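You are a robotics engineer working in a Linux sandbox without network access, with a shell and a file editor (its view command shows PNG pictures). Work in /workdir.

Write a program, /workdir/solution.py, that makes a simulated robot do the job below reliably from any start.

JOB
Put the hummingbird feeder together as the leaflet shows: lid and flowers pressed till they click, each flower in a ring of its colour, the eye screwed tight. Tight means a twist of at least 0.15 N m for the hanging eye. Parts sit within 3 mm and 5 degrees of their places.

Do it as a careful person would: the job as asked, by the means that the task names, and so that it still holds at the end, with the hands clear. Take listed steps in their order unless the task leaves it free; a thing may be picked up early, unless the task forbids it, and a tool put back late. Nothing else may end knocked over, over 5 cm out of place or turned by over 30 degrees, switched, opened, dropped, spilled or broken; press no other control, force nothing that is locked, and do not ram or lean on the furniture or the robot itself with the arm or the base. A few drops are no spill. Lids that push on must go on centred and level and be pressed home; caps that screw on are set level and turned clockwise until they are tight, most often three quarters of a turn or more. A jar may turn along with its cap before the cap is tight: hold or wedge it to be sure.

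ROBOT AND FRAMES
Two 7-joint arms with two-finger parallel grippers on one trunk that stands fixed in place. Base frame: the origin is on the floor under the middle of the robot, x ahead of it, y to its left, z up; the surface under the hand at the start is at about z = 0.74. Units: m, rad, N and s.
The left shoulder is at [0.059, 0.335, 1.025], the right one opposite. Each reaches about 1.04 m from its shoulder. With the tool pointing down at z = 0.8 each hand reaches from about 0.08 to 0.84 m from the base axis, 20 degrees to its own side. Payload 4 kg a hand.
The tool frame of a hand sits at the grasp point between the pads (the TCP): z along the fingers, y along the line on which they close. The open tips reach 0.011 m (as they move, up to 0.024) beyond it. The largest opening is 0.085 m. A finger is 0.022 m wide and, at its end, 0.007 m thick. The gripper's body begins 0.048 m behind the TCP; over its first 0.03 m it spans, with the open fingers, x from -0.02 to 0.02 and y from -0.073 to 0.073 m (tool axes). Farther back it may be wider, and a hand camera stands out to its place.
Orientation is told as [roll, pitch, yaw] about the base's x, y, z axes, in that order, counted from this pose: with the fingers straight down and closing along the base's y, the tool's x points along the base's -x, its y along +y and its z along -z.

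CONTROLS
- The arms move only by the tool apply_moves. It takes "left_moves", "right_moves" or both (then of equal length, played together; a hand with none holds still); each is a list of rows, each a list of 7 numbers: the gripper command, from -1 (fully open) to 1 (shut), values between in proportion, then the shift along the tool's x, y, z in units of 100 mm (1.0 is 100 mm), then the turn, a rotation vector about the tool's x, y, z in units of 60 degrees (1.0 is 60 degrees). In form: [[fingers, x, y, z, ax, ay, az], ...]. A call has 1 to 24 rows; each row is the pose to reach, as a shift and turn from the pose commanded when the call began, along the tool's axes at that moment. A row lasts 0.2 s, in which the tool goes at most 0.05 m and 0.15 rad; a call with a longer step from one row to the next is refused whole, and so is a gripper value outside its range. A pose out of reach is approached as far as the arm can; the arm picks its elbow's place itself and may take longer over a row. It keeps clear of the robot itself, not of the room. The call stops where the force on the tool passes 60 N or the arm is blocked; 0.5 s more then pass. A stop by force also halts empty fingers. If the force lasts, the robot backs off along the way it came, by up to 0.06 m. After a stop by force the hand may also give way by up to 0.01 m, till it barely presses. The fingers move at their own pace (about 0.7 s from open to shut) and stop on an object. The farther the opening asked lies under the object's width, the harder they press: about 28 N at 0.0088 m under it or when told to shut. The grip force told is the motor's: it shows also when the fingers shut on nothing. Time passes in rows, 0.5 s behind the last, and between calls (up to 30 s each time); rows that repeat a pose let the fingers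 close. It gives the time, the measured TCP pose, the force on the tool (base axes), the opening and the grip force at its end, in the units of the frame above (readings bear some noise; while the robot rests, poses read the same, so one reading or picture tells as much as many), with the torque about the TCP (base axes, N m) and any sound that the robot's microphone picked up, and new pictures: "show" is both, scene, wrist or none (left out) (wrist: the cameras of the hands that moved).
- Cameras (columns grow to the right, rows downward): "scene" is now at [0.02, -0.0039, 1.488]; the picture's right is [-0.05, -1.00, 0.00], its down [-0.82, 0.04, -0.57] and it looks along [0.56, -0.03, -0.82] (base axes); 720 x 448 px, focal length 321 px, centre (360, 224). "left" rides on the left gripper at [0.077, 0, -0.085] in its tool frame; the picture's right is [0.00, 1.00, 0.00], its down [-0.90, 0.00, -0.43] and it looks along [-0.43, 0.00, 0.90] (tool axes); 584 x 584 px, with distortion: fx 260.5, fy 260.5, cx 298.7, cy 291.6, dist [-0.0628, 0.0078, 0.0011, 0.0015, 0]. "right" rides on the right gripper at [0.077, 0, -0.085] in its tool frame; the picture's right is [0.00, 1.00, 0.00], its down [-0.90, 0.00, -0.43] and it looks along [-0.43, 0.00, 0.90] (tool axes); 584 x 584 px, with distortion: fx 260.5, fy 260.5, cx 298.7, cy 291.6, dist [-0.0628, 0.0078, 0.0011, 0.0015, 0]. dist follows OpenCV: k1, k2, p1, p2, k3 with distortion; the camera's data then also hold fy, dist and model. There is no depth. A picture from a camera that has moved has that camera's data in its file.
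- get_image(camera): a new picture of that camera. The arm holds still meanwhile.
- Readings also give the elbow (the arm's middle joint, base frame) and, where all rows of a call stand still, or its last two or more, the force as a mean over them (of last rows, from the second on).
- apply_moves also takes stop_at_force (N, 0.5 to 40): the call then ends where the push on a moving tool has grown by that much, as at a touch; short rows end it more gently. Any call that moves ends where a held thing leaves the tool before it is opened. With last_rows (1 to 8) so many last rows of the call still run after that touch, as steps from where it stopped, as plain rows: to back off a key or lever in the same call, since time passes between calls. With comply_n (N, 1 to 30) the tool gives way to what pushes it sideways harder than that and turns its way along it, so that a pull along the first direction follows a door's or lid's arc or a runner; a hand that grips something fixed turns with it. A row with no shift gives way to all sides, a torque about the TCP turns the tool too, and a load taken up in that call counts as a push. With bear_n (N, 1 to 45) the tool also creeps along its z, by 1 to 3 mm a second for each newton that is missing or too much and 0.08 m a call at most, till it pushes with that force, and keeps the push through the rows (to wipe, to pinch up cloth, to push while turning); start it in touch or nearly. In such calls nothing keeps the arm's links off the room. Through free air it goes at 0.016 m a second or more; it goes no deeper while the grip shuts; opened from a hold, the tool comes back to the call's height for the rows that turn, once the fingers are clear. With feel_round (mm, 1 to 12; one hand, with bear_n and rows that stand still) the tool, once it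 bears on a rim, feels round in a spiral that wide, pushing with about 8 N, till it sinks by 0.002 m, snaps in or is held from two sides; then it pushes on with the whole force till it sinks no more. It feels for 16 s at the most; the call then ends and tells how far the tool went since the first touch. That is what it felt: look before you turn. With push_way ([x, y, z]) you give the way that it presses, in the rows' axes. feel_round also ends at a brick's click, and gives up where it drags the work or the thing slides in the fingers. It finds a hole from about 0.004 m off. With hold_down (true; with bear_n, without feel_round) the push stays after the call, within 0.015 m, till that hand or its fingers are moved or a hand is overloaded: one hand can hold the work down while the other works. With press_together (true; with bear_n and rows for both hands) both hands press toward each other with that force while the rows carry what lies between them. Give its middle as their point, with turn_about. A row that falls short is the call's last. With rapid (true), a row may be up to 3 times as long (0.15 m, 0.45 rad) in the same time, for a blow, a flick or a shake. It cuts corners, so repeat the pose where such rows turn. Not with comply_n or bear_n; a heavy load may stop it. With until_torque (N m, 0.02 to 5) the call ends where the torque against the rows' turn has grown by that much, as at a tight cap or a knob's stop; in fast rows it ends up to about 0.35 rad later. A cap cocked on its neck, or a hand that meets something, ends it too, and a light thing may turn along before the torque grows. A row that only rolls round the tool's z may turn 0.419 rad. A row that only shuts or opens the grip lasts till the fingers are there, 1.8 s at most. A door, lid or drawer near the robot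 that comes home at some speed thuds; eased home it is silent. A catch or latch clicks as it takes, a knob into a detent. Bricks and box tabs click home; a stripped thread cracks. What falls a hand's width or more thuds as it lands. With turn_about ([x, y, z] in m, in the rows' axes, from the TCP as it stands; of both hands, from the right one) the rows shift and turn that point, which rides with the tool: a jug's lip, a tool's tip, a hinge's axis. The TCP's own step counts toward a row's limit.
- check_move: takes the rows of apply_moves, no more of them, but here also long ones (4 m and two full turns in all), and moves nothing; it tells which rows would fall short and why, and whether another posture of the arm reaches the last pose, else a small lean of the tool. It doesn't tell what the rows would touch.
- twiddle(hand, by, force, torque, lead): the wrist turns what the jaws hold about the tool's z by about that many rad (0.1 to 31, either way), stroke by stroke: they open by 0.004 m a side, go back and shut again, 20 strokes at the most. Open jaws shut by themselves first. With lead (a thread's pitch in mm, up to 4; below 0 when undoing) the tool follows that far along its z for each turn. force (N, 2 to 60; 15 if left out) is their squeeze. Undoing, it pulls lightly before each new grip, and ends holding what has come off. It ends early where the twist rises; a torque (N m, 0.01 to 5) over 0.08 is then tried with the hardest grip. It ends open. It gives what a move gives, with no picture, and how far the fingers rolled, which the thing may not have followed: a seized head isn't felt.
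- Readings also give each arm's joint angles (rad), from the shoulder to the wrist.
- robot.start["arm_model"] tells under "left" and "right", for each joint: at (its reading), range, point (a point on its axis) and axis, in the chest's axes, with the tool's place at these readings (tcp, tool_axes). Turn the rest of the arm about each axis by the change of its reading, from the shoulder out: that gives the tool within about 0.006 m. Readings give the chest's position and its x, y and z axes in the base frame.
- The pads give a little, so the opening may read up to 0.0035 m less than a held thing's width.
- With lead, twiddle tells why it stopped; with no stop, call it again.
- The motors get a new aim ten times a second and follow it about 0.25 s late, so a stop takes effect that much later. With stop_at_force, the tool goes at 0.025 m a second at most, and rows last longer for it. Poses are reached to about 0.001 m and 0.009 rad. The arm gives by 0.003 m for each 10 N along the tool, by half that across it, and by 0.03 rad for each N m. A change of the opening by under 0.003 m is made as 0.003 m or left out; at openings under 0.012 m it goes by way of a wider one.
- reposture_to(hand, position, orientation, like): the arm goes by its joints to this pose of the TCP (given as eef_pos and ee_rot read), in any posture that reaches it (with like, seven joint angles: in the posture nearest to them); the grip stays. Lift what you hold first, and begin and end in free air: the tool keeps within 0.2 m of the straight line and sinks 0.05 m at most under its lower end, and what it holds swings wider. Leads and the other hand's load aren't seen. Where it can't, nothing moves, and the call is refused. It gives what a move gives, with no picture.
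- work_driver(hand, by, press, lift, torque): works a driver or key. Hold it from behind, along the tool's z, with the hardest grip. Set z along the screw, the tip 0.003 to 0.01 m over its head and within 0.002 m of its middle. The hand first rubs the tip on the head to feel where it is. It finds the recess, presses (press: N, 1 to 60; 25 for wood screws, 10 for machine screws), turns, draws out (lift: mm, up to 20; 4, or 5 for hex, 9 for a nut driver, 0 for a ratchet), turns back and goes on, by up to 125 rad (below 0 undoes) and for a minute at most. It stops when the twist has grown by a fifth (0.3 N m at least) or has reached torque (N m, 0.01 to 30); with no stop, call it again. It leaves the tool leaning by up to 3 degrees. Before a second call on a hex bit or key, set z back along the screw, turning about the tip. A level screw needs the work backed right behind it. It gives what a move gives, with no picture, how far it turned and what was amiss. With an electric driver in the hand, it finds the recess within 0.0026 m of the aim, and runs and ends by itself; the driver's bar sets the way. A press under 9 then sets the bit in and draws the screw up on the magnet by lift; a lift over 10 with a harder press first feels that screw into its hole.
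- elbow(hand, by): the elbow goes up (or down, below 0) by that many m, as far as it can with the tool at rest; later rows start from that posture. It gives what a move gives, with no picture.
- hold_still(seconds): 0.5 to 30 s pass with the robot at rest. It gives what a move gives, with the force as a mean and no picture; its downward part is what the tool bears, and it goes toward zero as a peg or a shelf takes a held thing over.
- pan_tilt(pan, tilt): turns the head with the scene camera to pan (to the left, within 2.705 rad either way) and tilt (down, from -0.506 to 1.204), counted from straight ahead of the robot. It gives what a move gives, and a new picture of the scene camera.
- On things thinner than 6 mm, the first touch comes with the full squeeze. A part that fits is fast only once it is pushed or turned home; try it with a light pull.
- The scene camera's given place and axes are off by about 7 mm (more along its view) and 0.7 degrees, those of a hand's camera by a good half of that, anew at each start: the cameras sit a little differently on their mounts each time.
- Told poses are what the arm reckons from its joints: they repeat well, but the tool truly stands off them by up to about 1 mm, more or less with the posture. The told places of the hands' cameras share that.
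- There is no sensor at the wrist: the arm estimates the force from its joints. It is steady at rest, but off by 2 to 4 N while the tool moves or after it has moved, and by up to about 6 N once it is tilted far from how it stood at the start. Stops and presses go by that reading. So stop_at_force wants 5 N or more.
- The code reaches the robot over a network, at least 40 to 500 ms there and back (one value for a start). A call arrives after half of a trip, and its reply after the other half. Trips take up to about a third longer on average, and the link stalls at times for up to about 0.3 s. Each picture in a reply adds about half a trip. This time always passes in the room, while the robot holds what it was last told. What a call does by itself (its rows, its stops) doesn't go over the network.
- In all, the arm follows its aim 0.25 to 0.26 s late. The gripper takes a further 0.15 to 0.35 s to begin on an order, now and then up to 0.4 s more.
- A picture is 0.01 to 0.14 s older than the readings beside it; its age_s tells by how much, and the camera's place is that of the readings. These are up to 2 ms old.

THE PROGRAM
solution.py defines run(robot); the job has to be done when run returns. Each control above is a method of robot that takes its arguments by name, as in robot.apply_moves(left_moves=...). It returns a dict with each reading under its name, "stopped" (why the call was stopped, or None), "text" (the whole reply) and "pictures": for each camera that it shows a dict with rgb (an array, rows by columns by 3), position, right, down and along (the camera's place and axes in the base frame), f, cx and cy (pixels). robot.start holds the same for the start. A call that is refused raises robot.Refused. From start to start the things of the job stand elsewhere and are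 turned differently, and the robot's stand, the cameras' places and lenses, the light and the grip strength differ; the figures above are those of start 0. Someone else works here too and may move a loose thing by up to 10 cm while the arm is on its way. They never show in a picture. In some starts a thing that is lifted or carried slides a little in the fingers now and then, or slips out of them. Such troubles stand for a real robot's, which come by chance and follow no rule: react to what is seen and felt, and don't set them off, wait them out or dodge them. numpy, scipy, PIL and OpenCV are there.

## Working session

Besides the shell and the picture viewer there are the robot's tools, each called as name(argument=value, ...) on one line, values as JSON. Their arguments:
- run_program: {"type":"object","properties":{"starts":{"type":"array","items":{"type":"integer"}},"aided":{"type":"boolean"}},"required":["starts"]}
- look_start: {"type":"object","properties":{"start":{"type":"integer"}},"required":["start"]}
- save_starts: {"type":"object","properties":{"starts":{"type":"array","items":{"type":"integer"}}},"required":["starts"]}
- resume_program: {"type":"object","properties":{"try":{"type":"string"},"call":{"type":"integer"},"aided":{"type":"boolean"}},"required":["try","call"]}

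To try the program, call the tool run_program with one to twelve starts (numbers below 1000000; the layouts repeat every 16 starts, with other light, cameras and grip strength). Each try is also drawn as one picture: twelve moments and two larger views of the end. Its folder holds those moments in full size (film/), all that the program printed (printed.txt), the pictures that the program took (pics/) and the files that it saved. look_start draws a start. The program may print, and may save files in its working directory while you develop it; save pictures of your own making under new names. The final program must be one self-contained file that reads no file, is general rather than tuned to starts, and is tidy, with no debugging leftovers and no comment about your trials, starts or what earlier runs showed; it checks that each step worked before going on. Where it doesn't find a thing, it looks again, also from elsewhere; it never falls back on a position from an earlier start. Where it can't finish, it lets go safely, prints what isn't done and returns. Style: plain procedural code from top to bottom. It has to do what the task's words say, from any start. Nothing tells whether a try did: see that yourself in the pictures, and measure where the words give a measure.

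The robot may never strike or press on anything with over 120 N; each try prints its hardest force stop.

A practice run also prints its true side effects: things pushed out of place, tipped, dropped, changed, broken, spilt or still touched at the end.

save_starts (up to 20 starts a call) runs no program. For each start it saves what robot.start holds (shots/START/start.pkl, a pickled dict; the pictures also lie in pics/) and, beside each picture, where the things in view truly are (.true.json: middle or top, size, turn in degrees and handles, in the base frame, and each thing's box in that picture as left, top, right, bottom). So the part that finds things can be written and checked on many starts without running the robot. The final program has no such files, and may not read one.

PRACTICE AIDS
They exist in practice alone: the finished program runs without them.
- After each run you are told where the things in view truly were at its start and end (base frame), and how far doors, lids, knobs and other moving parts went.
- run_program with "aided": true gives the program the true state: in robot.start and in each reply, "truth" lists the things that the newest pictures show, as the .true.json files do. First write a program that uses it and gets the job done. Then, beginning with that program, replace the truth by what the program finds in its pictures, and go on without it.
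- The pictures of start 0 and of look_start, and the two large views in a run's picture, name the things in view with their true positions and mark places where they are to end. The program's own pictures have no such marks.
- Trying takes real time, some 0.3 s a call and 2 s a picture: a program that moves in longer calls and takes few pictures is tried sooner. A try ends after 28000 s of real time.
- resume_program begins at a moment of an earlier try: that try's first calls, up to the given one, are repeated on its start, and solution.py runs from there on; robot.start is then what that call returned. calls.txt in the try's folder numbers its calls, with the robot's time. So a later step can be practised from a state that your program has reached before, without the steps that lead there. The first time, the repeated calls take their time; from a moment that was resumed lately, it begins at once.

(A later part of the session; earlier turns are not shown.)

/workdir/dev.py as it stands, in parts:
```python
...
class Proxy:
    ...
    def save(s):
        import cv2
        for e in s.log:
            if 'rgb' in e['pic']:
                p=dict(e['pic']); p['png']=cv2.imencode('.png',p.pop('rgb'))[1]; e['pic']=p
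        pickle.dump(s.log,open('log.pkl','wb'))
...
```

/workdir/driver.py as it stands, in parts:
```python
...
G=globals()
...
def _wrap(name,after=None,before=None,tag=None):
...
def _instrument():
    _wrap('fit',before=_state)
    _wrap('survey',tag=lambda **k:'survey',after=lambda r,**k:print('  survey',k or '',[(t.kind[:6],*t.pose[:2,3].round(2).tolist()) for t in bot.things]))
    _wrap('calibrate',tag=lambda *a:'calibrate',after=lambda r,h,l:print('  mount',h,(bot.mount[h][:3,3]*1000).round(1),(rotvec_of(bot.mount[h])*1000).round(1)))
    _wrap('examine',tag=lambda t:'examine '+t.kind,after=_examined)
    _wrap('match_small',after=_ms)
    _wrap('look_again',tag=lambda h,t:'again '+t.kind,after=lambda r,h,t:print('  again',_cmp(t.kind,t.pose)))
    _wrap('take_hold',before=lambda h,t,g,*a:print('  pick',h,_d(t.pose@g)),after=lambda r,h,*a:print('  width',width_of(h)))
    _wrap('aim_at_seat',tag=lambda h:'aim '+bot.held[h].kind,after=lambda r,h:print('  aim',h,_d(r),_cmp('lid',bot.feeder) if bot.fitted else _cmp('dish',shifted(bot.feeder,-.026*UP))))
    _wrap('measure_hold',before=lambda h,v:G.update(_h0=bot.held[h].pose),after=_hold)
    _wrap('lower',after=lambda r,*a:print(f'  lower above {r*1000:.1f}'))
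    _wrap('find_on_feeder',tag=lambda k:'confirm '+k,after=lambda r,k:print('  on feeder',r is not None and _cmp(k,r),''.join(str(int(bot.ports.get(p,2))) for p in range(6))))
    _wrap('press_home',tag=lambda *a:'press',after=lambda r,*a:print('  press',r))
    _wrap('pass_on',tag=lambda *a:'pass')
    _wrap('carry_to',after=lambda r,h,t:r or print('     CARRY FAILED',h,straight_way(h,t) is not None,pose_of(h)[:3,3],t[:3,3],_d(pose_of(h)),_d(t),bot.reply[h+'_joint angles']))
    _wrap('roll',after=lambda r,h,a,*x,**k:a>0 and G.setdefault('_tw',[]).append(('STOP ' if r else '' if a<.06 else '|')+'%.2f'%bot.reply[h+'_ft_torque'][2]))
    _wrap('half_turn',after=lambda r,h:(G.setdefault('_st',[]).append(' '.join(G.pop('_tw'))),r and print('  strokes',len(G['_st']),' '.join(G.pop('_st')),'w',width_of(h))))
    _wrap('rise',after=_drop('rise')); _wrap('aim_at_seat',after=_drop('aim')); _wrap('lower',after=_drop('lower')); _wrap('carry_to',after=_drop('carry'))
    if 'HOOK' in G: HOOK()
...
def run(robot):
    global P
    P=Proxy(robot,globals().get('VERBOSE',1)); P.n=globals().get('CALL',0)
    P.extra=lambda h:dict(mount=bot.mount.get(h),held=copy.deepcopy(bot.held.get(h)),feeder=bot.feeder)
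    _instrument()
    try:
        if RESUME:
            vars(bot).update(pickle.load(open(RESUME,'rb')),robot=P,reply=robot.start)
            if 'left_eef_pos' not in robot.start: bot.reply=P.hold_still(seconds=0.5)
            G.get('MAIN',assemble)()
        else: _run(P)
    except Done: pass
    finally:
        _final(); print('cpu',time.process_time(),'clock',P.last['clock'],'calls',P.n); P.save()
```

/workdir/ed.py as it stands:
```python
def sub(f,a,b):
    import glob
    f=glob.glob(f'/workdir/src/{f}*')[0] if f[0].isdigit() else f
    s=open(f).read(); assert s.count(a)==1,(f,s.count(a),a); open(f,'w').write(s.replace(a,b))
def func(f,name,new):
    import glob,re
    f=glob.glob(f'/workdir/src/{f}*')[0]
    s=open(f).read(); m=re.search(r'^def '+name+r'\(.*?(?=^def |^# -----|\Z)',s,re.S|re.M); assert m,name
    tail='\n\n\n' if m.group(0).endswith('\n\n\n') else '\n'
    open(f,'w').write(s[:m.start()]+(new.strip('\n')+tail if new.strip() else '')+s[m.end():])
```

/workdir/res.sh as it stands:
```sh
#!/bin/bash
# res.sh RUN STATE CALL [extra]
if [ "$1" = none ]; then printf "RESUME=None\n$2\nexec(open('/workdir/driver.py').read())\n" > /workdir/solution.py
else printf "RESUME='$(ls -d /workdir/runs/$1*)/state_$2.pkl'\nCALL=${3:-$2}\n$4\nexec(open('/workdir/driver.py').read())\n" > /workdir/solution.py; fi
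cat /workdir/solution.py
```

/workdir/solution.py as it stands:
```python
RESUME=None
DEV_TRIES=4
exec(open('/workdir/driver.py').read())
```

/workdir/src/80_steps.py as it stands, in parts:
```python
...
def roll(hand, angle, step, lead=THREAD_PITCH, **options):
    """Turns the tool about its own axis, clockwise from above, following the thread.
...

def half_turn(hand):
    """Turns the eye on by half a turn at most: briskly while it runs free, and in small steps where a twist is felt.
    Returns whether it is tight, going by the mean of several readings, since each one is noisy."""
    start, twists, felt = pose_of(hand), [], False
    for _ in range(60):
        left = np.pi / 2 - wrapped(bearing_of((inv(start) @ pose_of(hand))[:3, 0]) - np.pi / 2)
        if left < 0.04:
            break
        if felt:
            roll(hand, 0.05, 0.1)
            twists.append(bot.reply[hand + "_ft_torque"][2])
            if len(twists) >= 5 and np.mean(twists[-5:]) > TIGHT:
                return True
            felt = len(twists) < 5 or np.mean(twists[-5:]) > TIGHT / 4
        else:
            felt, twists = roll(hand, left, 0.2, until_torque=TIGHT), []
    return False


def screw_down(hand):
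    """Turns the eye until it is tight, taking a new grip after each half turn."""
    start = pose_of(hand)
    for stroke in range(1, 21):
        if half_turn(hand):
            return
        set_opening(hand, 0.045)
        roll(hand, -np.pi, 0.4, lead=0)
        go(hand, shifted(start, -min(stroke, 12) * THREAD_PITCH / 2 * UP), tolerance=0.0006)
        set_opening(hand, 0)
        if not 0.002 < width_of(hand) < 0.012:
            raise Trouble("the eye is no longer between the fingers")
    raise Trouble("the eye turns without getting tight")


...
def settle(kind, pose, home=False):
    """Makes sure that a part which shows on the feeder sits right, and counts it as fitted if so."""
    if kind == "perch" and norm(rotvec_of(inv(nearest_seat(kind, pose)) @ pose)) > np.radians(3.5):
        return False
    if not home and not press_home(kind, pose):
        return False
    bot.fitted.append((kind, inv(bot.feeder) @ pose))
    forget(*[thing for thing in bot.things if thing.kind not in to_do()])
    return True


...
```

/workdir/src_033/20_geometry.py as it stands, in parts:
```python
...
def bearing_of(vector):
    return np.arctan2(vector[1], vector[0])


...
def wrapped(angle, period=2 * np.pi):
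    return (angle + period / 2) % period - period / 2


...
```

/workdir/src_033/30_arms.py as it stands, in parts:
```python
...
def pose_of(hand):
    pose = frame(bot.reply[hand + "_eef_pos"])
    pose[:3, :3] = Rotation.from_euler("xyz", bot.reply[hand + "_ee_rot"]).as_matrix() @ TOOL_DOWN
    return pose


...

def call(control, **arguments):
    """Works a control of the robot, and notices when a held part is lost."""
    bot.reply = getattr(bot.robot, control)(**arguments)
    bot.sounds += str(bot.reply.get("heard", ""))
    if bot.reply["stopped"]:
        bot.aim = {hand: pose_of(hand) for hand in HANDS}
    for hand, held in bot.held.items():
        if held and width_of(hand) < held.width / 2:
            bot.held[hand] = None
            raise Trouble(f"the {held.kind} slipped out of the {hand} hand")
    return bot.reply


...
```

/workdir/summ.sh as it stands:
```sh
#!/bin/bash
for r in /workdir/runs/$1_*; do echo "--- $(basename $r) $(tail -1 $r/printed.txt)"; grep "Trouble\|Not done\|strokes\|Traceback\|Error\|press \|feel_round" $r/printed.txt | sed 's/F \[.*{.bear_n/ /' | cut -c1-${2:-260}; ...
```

```bash
cd /workdir && ./summ.sh 037 230
```

```text
--- 037_start200 cpu 46.899279119 clock 1253.7 calls 645
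    #542 1026.6 apply l p [0.5354, -0.0521, 0.902]  ': 8, 'feel_round': 4} stopped in row 4 (left hand): it sank and bears again, or is held from two sides {'the left tool went since the first touch': [-0.0023, 0.0013, -0.0036]}
  strokes 13 |-0.15 |-0.09 |0.10 |-0.01 |0.22 |0.04 |-0.07 |0.09 |-0.18 |-0.03 |-0.07 |-0.21 STOP 0.45 0.44 0.52 0.50 0.48 0.41 w 0.0117
FINAL [( dis 0 800 0) ( per 1 782 0 0) ( spa 1 807 0) ( moa 1 837 0) ( lid 0 778 0) ( yel 49 777 0) ( yel 50 777 0) ( yel 50 777 0) ( whi 50 777 0) ( whi 50 777 0) ( whi 50 777 0) ( eye 0 873 0)]
--- 037_start205 cpu 47.468514781 clock 1353.7 calls 665
Trouble: too few of the lid's ports are in view.
Trouble: too few of the lid's ports are in view.
    #567 1140.4 apply l p [0.4555, -0.0422, 0.9068]  ': 8, 'feel_round': 4}  {'the left tool went since the first touch': [-0.0007, 0.002, -0.0006]}
  strokes 13 |0.09 |0.04 |0.03 |-0.06 |0.00 |0.00 |0.05 |0.01 |0.08 |0.08 |-0.12 |0.03 STOP -0.15 0.39 0.44 0.43 0.40 0.49 w 0.0066
FINAL [( dis 0 800 0) ( per 0 782 0 -1) ( spa 0 807 0) ( moa 1 837 0) ( lid 0 778 0) ( yel 50 777 0) ( yel 50 777 0) ( yel 49 777 0) ( whi 50 777 0) ( whi 50 777 0) ( whi 50 777 0) ( eye 0 873 0)]
--- 037_start206 cpu 51.349423465 clock 1442.7 calls 711
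Trouble: the left hand didn't get the lid.
    #608 1228.3 apply l p [0.5054, -0.0645, 0.9047]  ': 8, 'feel_round': 4}  {'the left tool went since the first touch': [-0.001, -0.0001, -0.0031]}
  strokes 13 |0.06 |-0.16 |0.01 |-0.06 |0.02 |-0.13 |0.04 |-0.06 |0.11 |-0.03 |0.01 |0.10 STOP -0.14 0.27 0.37 0.42 0.44 0.41 w 0.007
FINAL [( dis 0 800 0) ( per 2 782 0 0) ( spa 1 807 0) ( moa 1 837 0) ( lid 0 778 0) ( yel 50 777 0) ( yel 50 777 0) ( yel 50 777 0) ( whi 49 777 0) ( whi 50 777 0) ( whi 50 777 0) ( eye 0 873 0)]
--- 037_start211 cpu 45.764379369 clock 1201.9 calls 638
  strokes 13 |0.06 |0.10 |0.08 |0.16 |0.08 |0.03 |0.05 |0.26 |0.08 |0.01 |0.11 |0.13 STOP -0.04 0.34 0.56 0.45 0.63 0.65 w 0.006
FINAL [( dis 0 800 0) ( per 1 782 0 0) ( spa 1 807 0) ( moa 0 837 0) ( lid 0 778 0) ( yel 49 777 0) ( yel 50 777 0) ( yel 50 777 0) ( whi 50 777 0) ( whi 51 777 0) ( whi 50 777 0) ( eye 0 873 0)]
--- 037_start212 cpu 60.839739502 clock 1465.7 calls 763
Trouble: the left hand didn't get the yellow flower.
Trouble: the white flower slipped out of the left hand.
  strokes 13 |-0.10 |-0.17 |-0.25 |-0.02 |-0.09 |-0.01 |-0.20 |0.01 |-0.07 |-0.10 |-0.12 |-0.14 STOP -0.24 0.10 0.36 0.37 0.35 0.48 0.55 w 0.0069
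FINAL [( dis 0 800 0) ( per 0 782 0 1) ( spa 0 807 0) ( moa 0 837 0) ( lid 0 778 0) ( yel 50 777 0) ( yel 50 777 0) ( yel 50 777 0) ( whi 51 777 0) ( whi 50 777 0) ( whi 50 777 0) ( eye 0 872 0)]
--- 037_start213 cpu 52.572883977 clock 1392.7 calls 725
Trouble: the left hand didn't get the yellow flower.
    #300 581.4 apply r p [0.4812, -0.0126, 0.8059]  ': 8, 'feel_round': 4} stopped in row 4 (right hand): it sank and bears again, or is held from two sides {'the right tool went since the first touch': [-0.0035, -0.0001, -0.0089]
  press True
  strokes 13 |0.12 |0.14 |0.11 |0.12 |0.00 |-0.07 |0.05 |0.10 |0.12 |0.08 |-0.02 |0.25 STOP -0.05 0.30 0.56 0.56 0.61 0.65 w 0.0067
FINAL [( dis 0 800 0) ( per 0 782 0 0) ( spa 1 807 0) ( moa 1 837 0) ( lid 0 778 0) ( yel 50 777 0) ( yel 50 777 0) ( yel 49 777 0) ( whi 50 777 0) ( whi 49 777 0) ( whi 50 777 0) ( eye 0 872 0)]
--- 037_start214 cpu 51.414789743 clock 1379.2 calls 698
Trouble: the left hand didn't get the white flower.
    #495 965.3 apply l p [0.4617, 0.1353, 0.8331]  ': 8, 'feel_round': 4}  {'the left tool went since the first touch': [0.0, -0.0005, -0.0004]}
  strokes 13 |-0.20 |0.10 |-0.04 |-0.05 |0.05 |0.00 |-0.12 |0.05 |0.10 |0.10 |-0.04 |0.03 STOP -0.10 0.15 0.01 0.22 0.31 0.33 0.34 0.30 0.33 0.30 0.33 0.51 w 0.0065
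FINAL [( dis 0 800 0) ( per 1 782 0 0) ( spa 1 807 0) ( moa 0 837 0) ( lid 0 778 0) ( yel 50 777 0) ( yel 50 777 0) ( yel 50 777 0) ( whi 50 777 0) ( whi 51 777 0) ( whi 50 777 0) ( eye 0 873 0)]
--- 037_start215 cpu 46.484993188 clock 1414.4 calls 643
    #548 1183.6 apply l p [0.5613, -0.0397, 0.9028]  ': 8, 'feel_round': 4}  {'the left tool went since the first touch': [0.0014, 0.0023, -0.0001]}
  strokes 13 |-0.04 |-0.11 |-0.03 |0.04 |-0.05 |-0.02 |0.08 |0.07 |0.05 |-0.09 |0.13 |0.01 STOP -0.10 0.31 0.28 0.40 0.39 0.46 w 0.006
FINAL [( dis 0 800 0) ( per 1 782 0 0) ( spa 1 807 0) ( moa 1 837 0) ( lid 0 778 0) ( yel 50 777 0) ( yel 50 777 0) ( yel 51 777 0) ( whi 50 777 0) ( whi 50 777 0) ( whi 50 777 0) ( eye 0 873 0)]
--- 037_start216 cpu 46.410371662 clock 1233.0 calls 648
  strokes 13 |-0.12 |-0.06 |-0.04 |-0.05 |-0.08 |-0.12 |-0.05 |-0.10 |-0.08 |-0.02 |-0.04 |-0.13 STOP -0.18 0.19 0.31 0.26 0.24 0.23 0.32 0.45 0.43 0.40 w 0.0064
FINAL [( dis 0 800 0) ( per 1 782 0 0) ( spa 1 807 0) ( moa 1 837 0) ( lid 0 778 0) ( yel 50 777 0) ( yel 50 777 0) ( yel 51 777 0) ( whi 50 777 0) ( whi 50 777 0) ( whi 50 777 0) ( eye 0 872 0)]
--- 037_start217 cpu 55.295579991 clock 1496.8 calls 764
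Trouble: the right hand didn't get the white flower.
Trouble: the white flower is no longer where it was.
    #473 915.3 apply l p [0.6443, -0.0431, 0.8031]  ': 8, 'feel_round': 4} stopped in row 4 (left hand): it sank and bears again, or is held from two sides {'the left tool went since the first touch': [0.0017, 0.0038, -0.011]}
  press True
    #603 1165.6 apply r p [0.5905, -0.0583, 0.8575]  ': 8, 'feel_round': 4}  {'the right tool went since the first touch': [0.0, 0.0005, -0.0009]}
  press True
    #669 1290.5 apply l p [0.6012, -0.0677, 0.904]  ': 8, 'feel_round': 4}  {'the left tool went since the first touch': [0.0065, 0.0, -0.0027]}
  strokes 13 |-0.10 |-0.10 |-0.10 |-0.06 |-0.11 |-0.04 |-0.13 |-0.07 |-0.05 |0.01 |-0.04 |-0.02 STOP -0.18 0.26 0.37 0.23 0.25 0.29 0.50 0.48 0.57 w 0.0064
FINAL [( dis 0 800 0) ( per 1 782 0 3) ( spa 1 807 0) ( moa 0 837 0) ( lid 0 778 0) ( yel 50 777 0) ( yel 50 777 0) ( yel 50 777 0) ( whi 49 777 0) ( whi 50 777 0) ( whi 51 777 0) ( eye 0 872 0)]
--- 037_start218 cpu 52.87275784 clock 1371.3 calls 676
Trouble: the right hand didn't get the yellow flower.
  strokes 13 |0.07 |-0.03 |0.21 |0.25 |0.17 |0.25 |0.07 |0.10 |0.06 |0.09 |0.14 |0.29 STOP -0.11 0.47 0.56 0.41 0.44 0.50 w 0.0059
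FINAL [( dis 0 800 0) ( per 0 782 0 0) ( spa 1 807 0) ( moa 1 837 0) ( lid 0 778 0) ( yel 50 777 0) ( yel 50 777 0) ( yel 50 777 0) ( whi 50 777 0) ( whi 51 777 0) ( whi 50 777 0) ( eye 0 873 0)]
--- 037_start219 cpu 47.052962177 clock 1222.3 calls 655
  strokes 13 |0.13 STOP 0.00 0.20 0.11 0.10 0.05 0.00 0.11 |0.06 |-0.12 |-0.01 |0.40 |0.11 |0.25 |0.10 |0.07 |0.13 |0.14 |0.20 STOP -0.27 0.49 0.34 0.30 0.56 0.39 w 0.0061
FINAL [( dis 0 800 0) ( per 1 782 0 -1) ( spa 1 807 0) ( moa 1 837 0) ( lid 0 778 0) ( yel 50 777 0) ( yel 50 777 0) ( yel 50 777 0) ( whi 50 777 0) ( whi 50 777 0) ( whi 50 777 0) ( eye 0 873 0)]
```

View /workdir/start0/pics/000_scene.png

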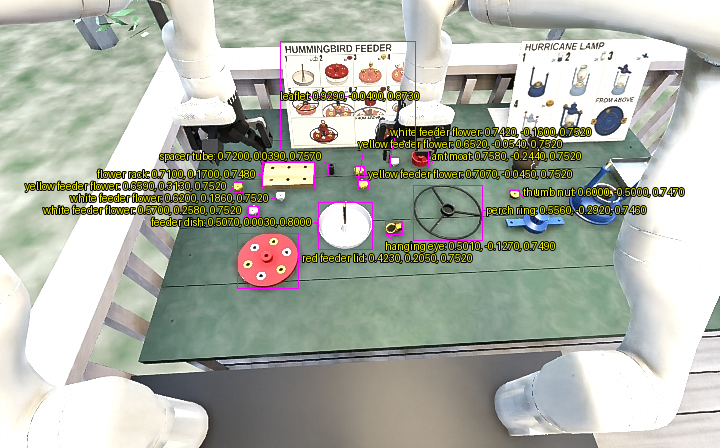

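```bash
cd /workdir && grep -v "match " runs/037_start217/printed.txt | sed -n '/== #.* perch/,$p' | cut -c1-200 | head -90; for r in runs/037_*; do echo $r $(sed -n '/== #.* eye/,$p' $r/printed.txt | grep "held\|lower\|aim" | cut -c1-120); done
```

```text
== #497 t=967 perch
  examine True perch at [ 0.506 -0.298  0.747] tilt 0 turn 89 | err [ 0.7 -0.1  1. ] true tilt 0 yaw -61.0
  pick right b-91 l38
  again perch at [ 0.505 -0.298  0.747] tilt 0 turn 89 | err [-0.2 -0.3  1. ] true tilt 0 yaw -61.0
  width 0.0387
  held perch at [ 0.521 -0.134  0.9  ] tilt 0 turn -135 | err [0.4 0.9 0.5] true tilt 0 yaw 74.0 moved [1.1 1.3 0. ]
  aim right b44 l38 lid at [ 0.596 -0.061  0.778] tilt 0 turn -45 | err [-0.4  1.3  0. ] true tilt 0 yaw -166.0
    #523 1017.3 apply r p [0.5881, -0.0693, 0.8027] F [-0.2, 0.6, 0.0] w 0.0387 26.6 {'stop_at_force': 7} stopped in row 7 (right hand): FORCE 
  lower above -0.4
  on feeder perch at [ 0.596 -0.061  0.784] tilt 0 turn 107 | err [0.2 1.6 1.5] true tilt 0 yaw 77.0 111111
The perch is in place.
== #532 t=1032 spacer
  examine True spacer at [ 0.672 -0.201  0.758] tilt 0 turn 0 | err [1.1 0.8 0.5] true tilt 0 yaw -151.0
  pick right b-45 l38
  again spacer at [ 0.671 -0.201  0.758] tilt 0 turn 0 | err [0.4 0.5 0.5] true tilt 0 yaw -151.0
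  width 0.0166
  held spacer at [ 0.496 -0.033  0.896] tilt 0 turn 29 | err [ 0.1  0.7 -0.2] true tilt 1 yaw -129.0 moved [ 1.3 -0.1  0. ]
  aim right b-15 l38 lid at [ 0.596 -0.061  0.778] tilt 0 turn -46 | err [-0.2  1.2  0. ] true tilt 0 yaw -166.0
    #558 1070.3 apply r p [0.5835, -0.0578, 0.8322] F [0.3, 1.3, 0.8] w 0.0166 26.4 {'stop_at_force': 7} stopped in row 19 (right hand): FORCE 
  lower above 0.0
  on feeder spacer at [ 0.596 -0.061  0.808] tilt 0 turn 0 | err [ 0.2  0.  -0.5] true tilt 0 yaw -129.0 111111
The spacer is in place.
== #567 t=1082 moat
  examine True moat at [ 0.765 -0.002  0.755] tilt 0 turn 0 | err [-1.5 -0.3  2.6] true tilt 0 yaw 168.0
  pick right b0 l38
  again moat at [ 0.767 -0.001  0.755] tilt 0 turn 0 | err [0.7 0.6 2.6] true tilt 0 yaw 168.0
  width 0.056
  held moat at [ 0.49  -0.032  0.903] tilt 0 turn -16 | err [-1.3 -0.   3.7] true tilt 0 yaw 152.0 moved [-2.4 -0.2 -0. ]
  aim right b-15 l38 lid at [ 0.596 -0.061  0.778] tilt 0 turn -46 | err [0.1 0.9 0. ] true tilt 0 yaw -166.0
    #601 1145.2 apply r p [0.5912, -0.0585, 0.893] F [-0.7, 1.5, 0.2] w 0.056 26.6 {'stop_at_force': 7} stopped in row 3 (right hand): FORCE 
    #602 1146.3 apply r p [0.591, -0.0588, 0.8927] F [-0.9, 2.3, 0.4] w 0.056 27.1 {'stop_at_force': 7} stopped in row 3 (right hand): FORCE 
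  lower above 37.9
    #603 1165.6 apply r p [0.5905, -0.0583, 0.8575] F [-1.8, 3.5, 7.5] w 0.056 27.2 {'bear_n': 8, 'feel_round': 4}  {'the right tool went since the first touch': [0.0, 0.0005, -0.0009]}
    #604 1166.9 apply r p [0.5903, -0.059, 0.8575] F [-1.0, 2.8, 1.4] w 0.056 27.0 {'stop_at_force': 7} stopped in row 3 (right hand): FORCE 
  on feeder moat at [ 0.597 -0.062  0.836] tilt 0 turn 0 | err [ 1.3  0.3 -0.9] true tilt 0 yaw 152.0 111111
    #619 1187.7 apply r p [0.6011, -0.0605, 0.8721] F [0.6, 2.0, 0.3] w 0.0435 0.4 {'stop_at_force': 7} stopped in row 7 (right hand): FORCE 
  press True
The moat is in place.
== #620 t=1189 eye
  examine True eye at [ 0.761 -0.322  0.75 ] tilt 108 turn 106 | err [-0.8  0.3  1. ] true tilt 108 yaw 106.0
  pick right b-163 l-17
  again eye at [ 0.76  -0.321  0.75 ] tilt 108 turn 106 | err [-2.2  0.6  1. ] true tilt 108 yaw 106.0
  width 0.0259
  held eye at [ 0.52  -0.064  0.895] tilt 0 turn -178 | err [-0.2  0.4 -2.5] true tilt 1 yaw -178.0 moved [0. 0. 0.]
  aim left b2 l0 lid at [ 0.595 -0.067  0.778] tilt 0 turn -43 | err [-1.2 -1.1  0. ] true tilt 0 yaw -163.0
    #661 1258.2 apply l p [0.5948, -0.0673, 0.9069] F [-0.3, 1.0, 2.4] w 0.0061 26.1 {'stop_at_force': 7} stopped in row 5 (left hand): FORCE 
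    #662 1259.4 apply l p [0.5948, -0.0674, 0.9069] F [0.0, 0.4, 2.5] w 0.0061 25.9 {'stop_at_force': 7} stopped in row 3 (left hand): FORCE 
  lower above 2.3
    #667 1271.2 apply r p [0.6107, -0.119, 0.8107] F [1.3, 0.7, 3.8] w 0.0432 0.1 {'stop_at_force': 7} stopped in row 7 (right hand): FORCE 
    #669 1290.5 apply l p [0.6012, -0.0677, 0.904] F [-10.5, 4.0, 9.6] w 0.0061 26.3 {'bear_n': 8, 'feel_round': 4}  {'the left tool went since the first touch': [0.0065, 0.0, -0.0027]}
    #670 1291.7 apply l p [0.6009, -0.0662, 0.9031] F [-4.7, 2.1, 1.5] w 0.0061 26.3 {'stop_at_force': 7} stopped in row 3 (left hand): FORCE 
    #736 1442.9 apply l p [0.6008, -0.0647, 0.8962] F [1.6, 1.5, 1.5] w 0.0061 25.8 {'until_torque': 0.35} stopped in row 4 (left hand): the torque grew by the amount asked 
  strokes 13 |-0.10 |-0.10 |-0.10 |-0.06 |-0.11 |-0.04 |-0.13 |-0.07 |-0.05 |0.01 |-0.04 |-0.02 STOP -0.18 0.26 0.37 0.23 0.25 0.29 0.50 0.48 0.57 w 0.0064
  on feeder eye at [ 0.601 -0.064  0.869] tilt 0 turn 126 | err [ 1.4  0.5 -2.8] true tilt 0 yaw 125.0 111111
The eye is in place.
The feeder is complete.
FINAL [('dis', 0, 800, 0), ('per', 1, 782, 0, 3), ('spa', 1, 807, 0), ('moa', 0, 837, 0), ('lid', 0, 778, 0), ('yel', 50, 777, 0), ('yel', 50, 777, 0), ('yel', 50, 777, 0), ('whi', 49, 777, 0), ('whi'
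cpu 55.295579991 clock 1496.8 calls 764
runs/037_start200 held eye at [ 0.481 -0.107 0.895] tilt 0 turn -136 | err [-0. 0.1 -2.7] true tilt 0 yaw -136.0 moved [0. 0. 0.] aim left b44 l0 lid at [ 0.537 -0.053 0.778] tilt 0 turn 45 | err [1.4 0.8 0. ] true tilt 0 yaw -75.0 lower above 1.0 #542 1026.6 apply l p [0.5354, -0.0521, 0.902] F [3.3, -1.7, -0.2] w 0.006 21.2 {'bear_n': 8, 'feel_round': 4} stopp
runs/037_start205 held eye at [ 0.38 -0.044 0.895] tilt 0 turn -2 | err [-0.9 0.8 -2.2] true tilt 0 yaw -2.0 moved [-0. 0. 0.] aim left b-2 l0 lid at [ 0.457 -0.044 0.778] tilt 0 turn -47 | err [-0.2 2. 0. ] true tilt 0 yaw -47.0 lower above 2.8
runs/037_start206 held eye at [ 0.429 -0.062 0.894] tilt 0 turn -0 | err [-3.2 0.1 -0.4] true tilt 5 yaw -1.0 moved [0. 0. 0.] aim left b0 l0 lid at [ 0.506 -0.064 0.778] tilt 0 turn -45 | err [ 1.4 -0.8 0. ] true tilt 0 yaw -165.0 lower above 3.1
runs/037_start211 held eye at [0.445 0.081 0.895] tilt 0 turn -149 | err [ 0.9 0.6 -3.4] true tilt 1 yaw -149.0 moved [ 0. 0. -0.] aim left b31 l0 lid at [0.511 0.12 0.778] tilt 0 turn -44 | err [0.4 0.2 0. ] true tilt 0 yaw -44.0 lower above -2.6
runs/037_start212 held eye at [ 0.483 -0.106 0.895] tilt 0 turn 75 | err [-0. 0. -1.6] true tilt 0 yaw 75.0 moved [0. 0. 0.] aim left b74 l0 lid at [ 0.502 -0.031 0.778] tilt 0 turn 15 | err [0.2 0.1 0. ] true tilt 0 yaw 15.0 lower above -0.7
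runs/037_start213 held eye at [ 0.49 -0.023 0.895] tilt 0 turn 115 | err [-0.7 0.6 -1.5] true tilt 1 yaw 115.0 moved [-0. -0. 0.] aim right b115 l0 lid at [0.458 0.047 0.778] tilt 0 turn 55 | err [0.1 0.6 0. ] true tilt 0 yaw -65.0 lower above -1.0
runs/037_start214 held eye at [0.538 0.11 0.895] tilt 0 turn 154 | err [ 0.6 -0.3 -3. ] true tilt 0 yaw 154.0 moved [-0. 0. 0.] aim right b153 l0 lid at [0.469 0.142 0.778] tilt 0 turn -26 | err [-0. -1. 0.] true tilt 0 yaw -26.0 lower above -2.1
runs/037_start215 held eye at [ 0.485 -0.063 0.895] tilt 0 turn -165 | err [-0. -0.1 -1.9] true tilt 1 yaw -165.0 moved [ 0. 0. -0.] aim left b14 l0 lid at [ 0.56 -0.042 0.778] tilt 0 turn 30 | err [1. 0.2 0. ] true tilt 0 yaw 150.0 lower above 1.3
runs/037_start216 held eye at [ 0.467 -0.071 0.894] tilt 0 turn -167 | err [-0.3 0.3 -1.8] true tilt 0 yaw -167.0 moved [0. 0. 0.] aim left b13 l0 lid at [ 0.54 -0.054 0.778] tilt 0 turn 44 | err [-1.3 0.5 0. ] true tilt 0 yaw -76.0 lower above -1.5
runs/037_start217 held eye at [ 0.52 -0.064 0.895] tilt 0 turn -178 | err [-0.2 0.4 -2.5] true tilt 1 yaw -178.0 moved [0. 0. 0.] aim left b2 l0 lid at [ 0.595 -0.067 0.778] tilt 0 turn -43 | err [-1.2 -1.1 0. ] true tilt 0 yaw -163.0 lower above 2.3
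runs/037_start218 held eye at [ 0.415 -0.075 0.895] tilt 0 turn -179 | err [ 0.8 0.2 -2.3] true tilt 0 yaw -179.0 moved [ 0. -0. 0.] aim left b0 l0 lid at [ 0.492 -0.073 0.778] tilt 0 turn 16 | err [0.1 0.2 0. ] true tilt 0 yaw -104.0 lower above -1.5
runs/037_start219 held eye at [ 0.367 -0.006 0.895] tilt 0 turn 167 | err [1.1 0.1 0. ] true tilt 0 yaw 167.0 moved [ 0. -0. 0.] aim left b-12 l0 lid at [ 0.441 -0.022 0.778] tilt 0 turn 48 | err [-0.8 0.9 0. ] true tilt 0 yaw 167.0 lower above 0.5
```

```bash
cd /workdir && grep -H "slipped" runs/*/printed.txt | cut -c1-150; grep -H "DROP" runs/*/printed.txt | cut -c1-150; ls runs/037_start200 | head -30
```

```text
runs/031_start2/printed.txt:While fitting the white flower: the white flower slipped out of the left hand.
runs/032_start2/printed.txt:Trouble: the yellow flower slipped out of the left hand.
runs/033_start12/printed.txt:Trouble: the lid slipped out of the left hand.
runs/033_start14/printed.txt:Trouble: the yellow flower slipped out of the left hand.
runs/033_start9/printed.txt:Trouble: the lid slipped out of the left hand.
runs/034_start201/printed.txt:Trouble: the white flower slipped out of the left hand.
runs/037_start212/printed.txt:Trouble: the white flower slipped out of the left hand.
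calls.txt
film
film.png
log.pkl
pics
printed.txt
solution.py
state_0.pkl
state_100.pkl
state_175.pkl
state_217.pkl
state_259.pkl
state_299.pkl
state_338.pkl
state_380.pkl
state_419.pkl
state_459.pkl
state_495.pkl
```

```bash
cd /workdir && cp -r src src_037 && cat dev.py && python3 - <<'E'
from ed import *
func('70','half_turn','''
def half_turn(hand, idle):
    """Turns the eye on by half a turn at most: briskly while it runs free, and in small steps where a twist is felt.
    Returns whether it is tight. That goes by the mean of several readings, since each one is noisy, less what the
    arm reads while the eye runs free."""
    start, twists, felt = pose_of(hand), [], False
    for _ in range(60):
        left = np.pi / 2 - wrapped(bearing_of((inv(start) @ pose_of(hand))[:3, 0]) - np.pi / 2)
        if left < 0.04:
            break
        if felt:
            roll(hand, 0.05, 0.1)
            twists.append(twist_of(hand) - idle)
            if len(twists) >= 5 and np.mean(twists[-5:]) > TIGHT:
                return True
            felt = len(twists) < 5 or np.mean(twists[-5:]) > TIGHT / 4
        else:
            felt, twists = roll(hand, left, 0.2, until_torque=TIGHT), []
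    return False
''')
sub('70','''    start = pose_of(hand)
    for stroke in range(1, 21):
        if half_turn(hand):
            return
''','''    start, idle = pose_of(hand), [0.0]
    for stroke in range(1, 21):
        if half_turn(hand, np.median(idle)):
            return
        idle.append(twist_of(hand))
''')
sub('30','''def call(control''','''def twist_of(hand):
    return bot.reply[hand + "_ft_torque"][2]


def call(control''')
sub('80','np.radians(3.5)','np.radians(2.7)')
E
```

```text
import glob,pickle,time,json,os
import numpy as np
np.set_printoptions(precision=4,suppress=True,linewidth=170)
def source(): return ''.join(open(f).read() for f in sorted(glob.glob('/workdir/src/*.py')))
class Proxy:
    def __init__(s,robot,verbose=1):
        s._r=robot; s.start=robot.start; s.Refused=robot.Refused; s.log=[]; s.last=robot.start; s.verbose=verbose; s.n=0; s.tag=''; s.extra=lambda h:{}
    def __getattr__(s,name):
        f=getattr(s._r,name)
        def g(**kw):
            s.n+=1
            try: r=f(**kw)
            except s.Refused as e:
                s.n-=1; print('      REFUSED',name,str(e)[:300],{k:np.round(v,2).tolist() for k,v in kw.items() if k in('position','like')},s.last.get(str(kw.get('hand'))+'_joint angles')); raise
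            if 'left_eef_pos' in r: s.last=r
            for c,p in (r.get('pictures') or {}).items():
                s.log.append(dict(n=s.n,tag=s.tag,h=c,pic=p,r={k:v for k,v in s.last.items() if k not in('pictures','text','arm_model','truth')},truth=r.get('truth'),**s.extra(c)))
            if name!='get_image' and name!='check_move':
                h=kw.get('hand') or ('left' if 'left_moves' in kw else 'right')
                extra={k:v for k,v in r.items() if k not in s.start and 'joints allow' not in k and 'mean force' not in k and k not in('pictures','truth') and not k.startswith('stopped') and 'still pressing' not in k and 'stops so far' not in k}
                if s.verbose>1 or (s.verbose and (r['stopped'] or extra)):
                    opt={k:v for k,v in kw.items() if k in('stop_at_force','bear_n','feel_round','until_torque')}
                    print(f"    #{s.n} {r['clock']:.1f} {name[:5]} {h[0]} p",r[h+'_eef_pos'],'F',r[h+'_ft_force'],'w',r[h+'_gripper_width'],r[h+'_grasp_force'],opt or '',(r['stopped'] or '').replace('the force on the tool changed by as much as was asked','FORCE').split('; the commanded')[0][:130],extra or '')
            return r
        return g
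    def save(s):
        import cv2
        for e in s.log:
            if 'rgb' in e['pic']:
                p=dict(e['pic']); p['png']=cv2.imencode('.png',p.pop('rgb'))[1]; e['pic']=p
        pickle.dump(s.log,open('log.pkl','wb'))
def load(run):
    import cv2
    L=pickle.load(open(glob.glob(f'/workdir/runs/{run}*')[0]+'/log.pkl','rb'))
    for e in L:
        if 'png' in e['pic']: e['pic']['rgb']=cv2.imdecode(e['pic'].pop('png'),1)
    return L
NAMES={'feeder dish':'dish','red feeder lid':'lid','yellow feeder flower':'yellow flower','white feeder flower':'white flower','perch ring':'perch','spacer tube':'spacer','ant moat':'moat','hanging eye':'eye'}
def mkview(G,pic,r,h,mount=None,held=None):
    from types import SimpleNamespace as NS
    G['bot'].reply=r; G['bot'].held={h:held}; G['bot'].mount={h:np.eye(4) if mount is None else mount}
    G['bot'].robot=NS(get_image=lambda camera:{'pictures':{h:pic}})
    return G['look'](h)Traceback (most recent call last):
  File "<stdin>", line 2, in <module>
  File "/workdir/ed.py", line 8, in func
    s=open(f).read(); m=re.search(r'^def '+name+r'\(.*?(?=^def |^# -----|\Z)',s,re.S|re.M); assert m,name
                                                                                                   ^
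AssertionError: half_turn
```

```bash
cd /workdir && grep -n "def half_turn" src/*.py && python3 - <<'E'
from ed import *
func('80','half_turn','''
def half_turn(hand, idle):
    """Turns the eye on by half a turn at most: briskly while it runs free, and in small steps where a twist is felt.
    Returns whether it is tight. That goes by the mean of several readings, since each one is noisy, less what the
    arm reads while the eye runs free."""
    start, twists, felt = pose_of(hand), [], False
    for _ in range(60):
        left = np.pi / 2 - wrapped(bearing_of((inv(start) @ pose_of(hand))[:3, 0]) - np.pi / 2)
        if left < 0.04:
            break
        if felt:
            roll(hand, 0.05, 0.1)
            twists.append(twist_of(hand) - idle)
            if len(twists) >= 5 and np.mean(twists[-5:]) > TIGHT:
                return True
            felt = len(twists) < 5 or np.mean(twists[-5:]) > TIGHT / 4
        else:
            felt, twists = roll(hand, left, 0.2, until_torque=TIGHT), []
    return False
''')
sub('80','''    start = pose_of(hand)
    for stroke in range(1, 21):
        if half_turn(hand):
            return
''','''    start, idle = pose_of(hand), [0.0]
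    for stroke in range(1, 21):
        if half_turn(hand, np.median(idle)):
            return
        idle.append(twist_of(hand))
''')
sub('30','''def call(control''','''def twist_of(hand):
    return bot.reply[hand + "_ft_torque"][2]


def call(control''')
sub('80','np.radians(3.5)','np.radians(2.7)')
sub('/workdir/driver.py',"_wrap('half_turn',after=lambda r,h:","_wrap('half_turn',after=lambda r,h,i:")
# log to a file, echo only the gist
sub('/workdir/driver.py',"""    global P
""","""    global P
    import sys
    out=sys.stdout; sys.stdout=open('log.txt','w',buffering=1)
    if 'SETUP' in G: SETUP(np.random.default_rng(int(abs(robot.start['left_eef_pos'][0]*1e4+robot.start['right_eef_pos'][1]*1e7+robot.start['pictures']['scene']['f']*1e3))+G.get('SEED',0)))
""")
sub('/workdir/driver.py',"""P.last['clock'],'calls',P.n); P.save()""","""P.last['clock'],'calls',P.n); P.save()
        sys.stdout=out; L=open('log.txt').read().split('\\n')
        print(sum('Trouble' in l for l in L),'troubles;',*[l for l in L if 'complete' in l or 'Not done' in l])""")
E
sed -i 's/printed.txt/log.txt/g; s/Trouble\\|/Trouble\\|DROP\\|/' summ.sh; cat summ.sh
cat > drops.py <<'E'
def SETUP(rng):
    kinds=list(rng.permutation(['lid','perch','spacer','moat','eye'])[:G.get('NDROP',2)])+[str(rng.choice(FLOWERS))]
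    G['DROPS']=[(str(k),str(rng.choice(['rise','carry','aim']))) for k in kinds]
    print('planned',G['DROPS'])
E
./res.sh none "DEV_TRIES=4;exec(open('/workdir/drops.py').read())"
```

```text
src/80_steps.py:35:def half_turn(hand):
#!/bin/bash
for r in /workdir/runs/$1_*; do echo "--- $(basename $r) $(tail -1 $r/log.txt)"; grep "Trouble\|DROP\|Not done\|strokes\|Traceback\|Error\|press \|feel_round" $r/log.txt | sed 's/F \[.*{.bear_n/ /' | cut -c1-${2:-260}; grep FINAL $r/log.txt | sed "s/[', ]\+/ /g"; done
RESUME=None
DEV_TRIES=4;exec(open('/workdir/drops.py').read())
exec(open('/workdir/driver.py').read())
```

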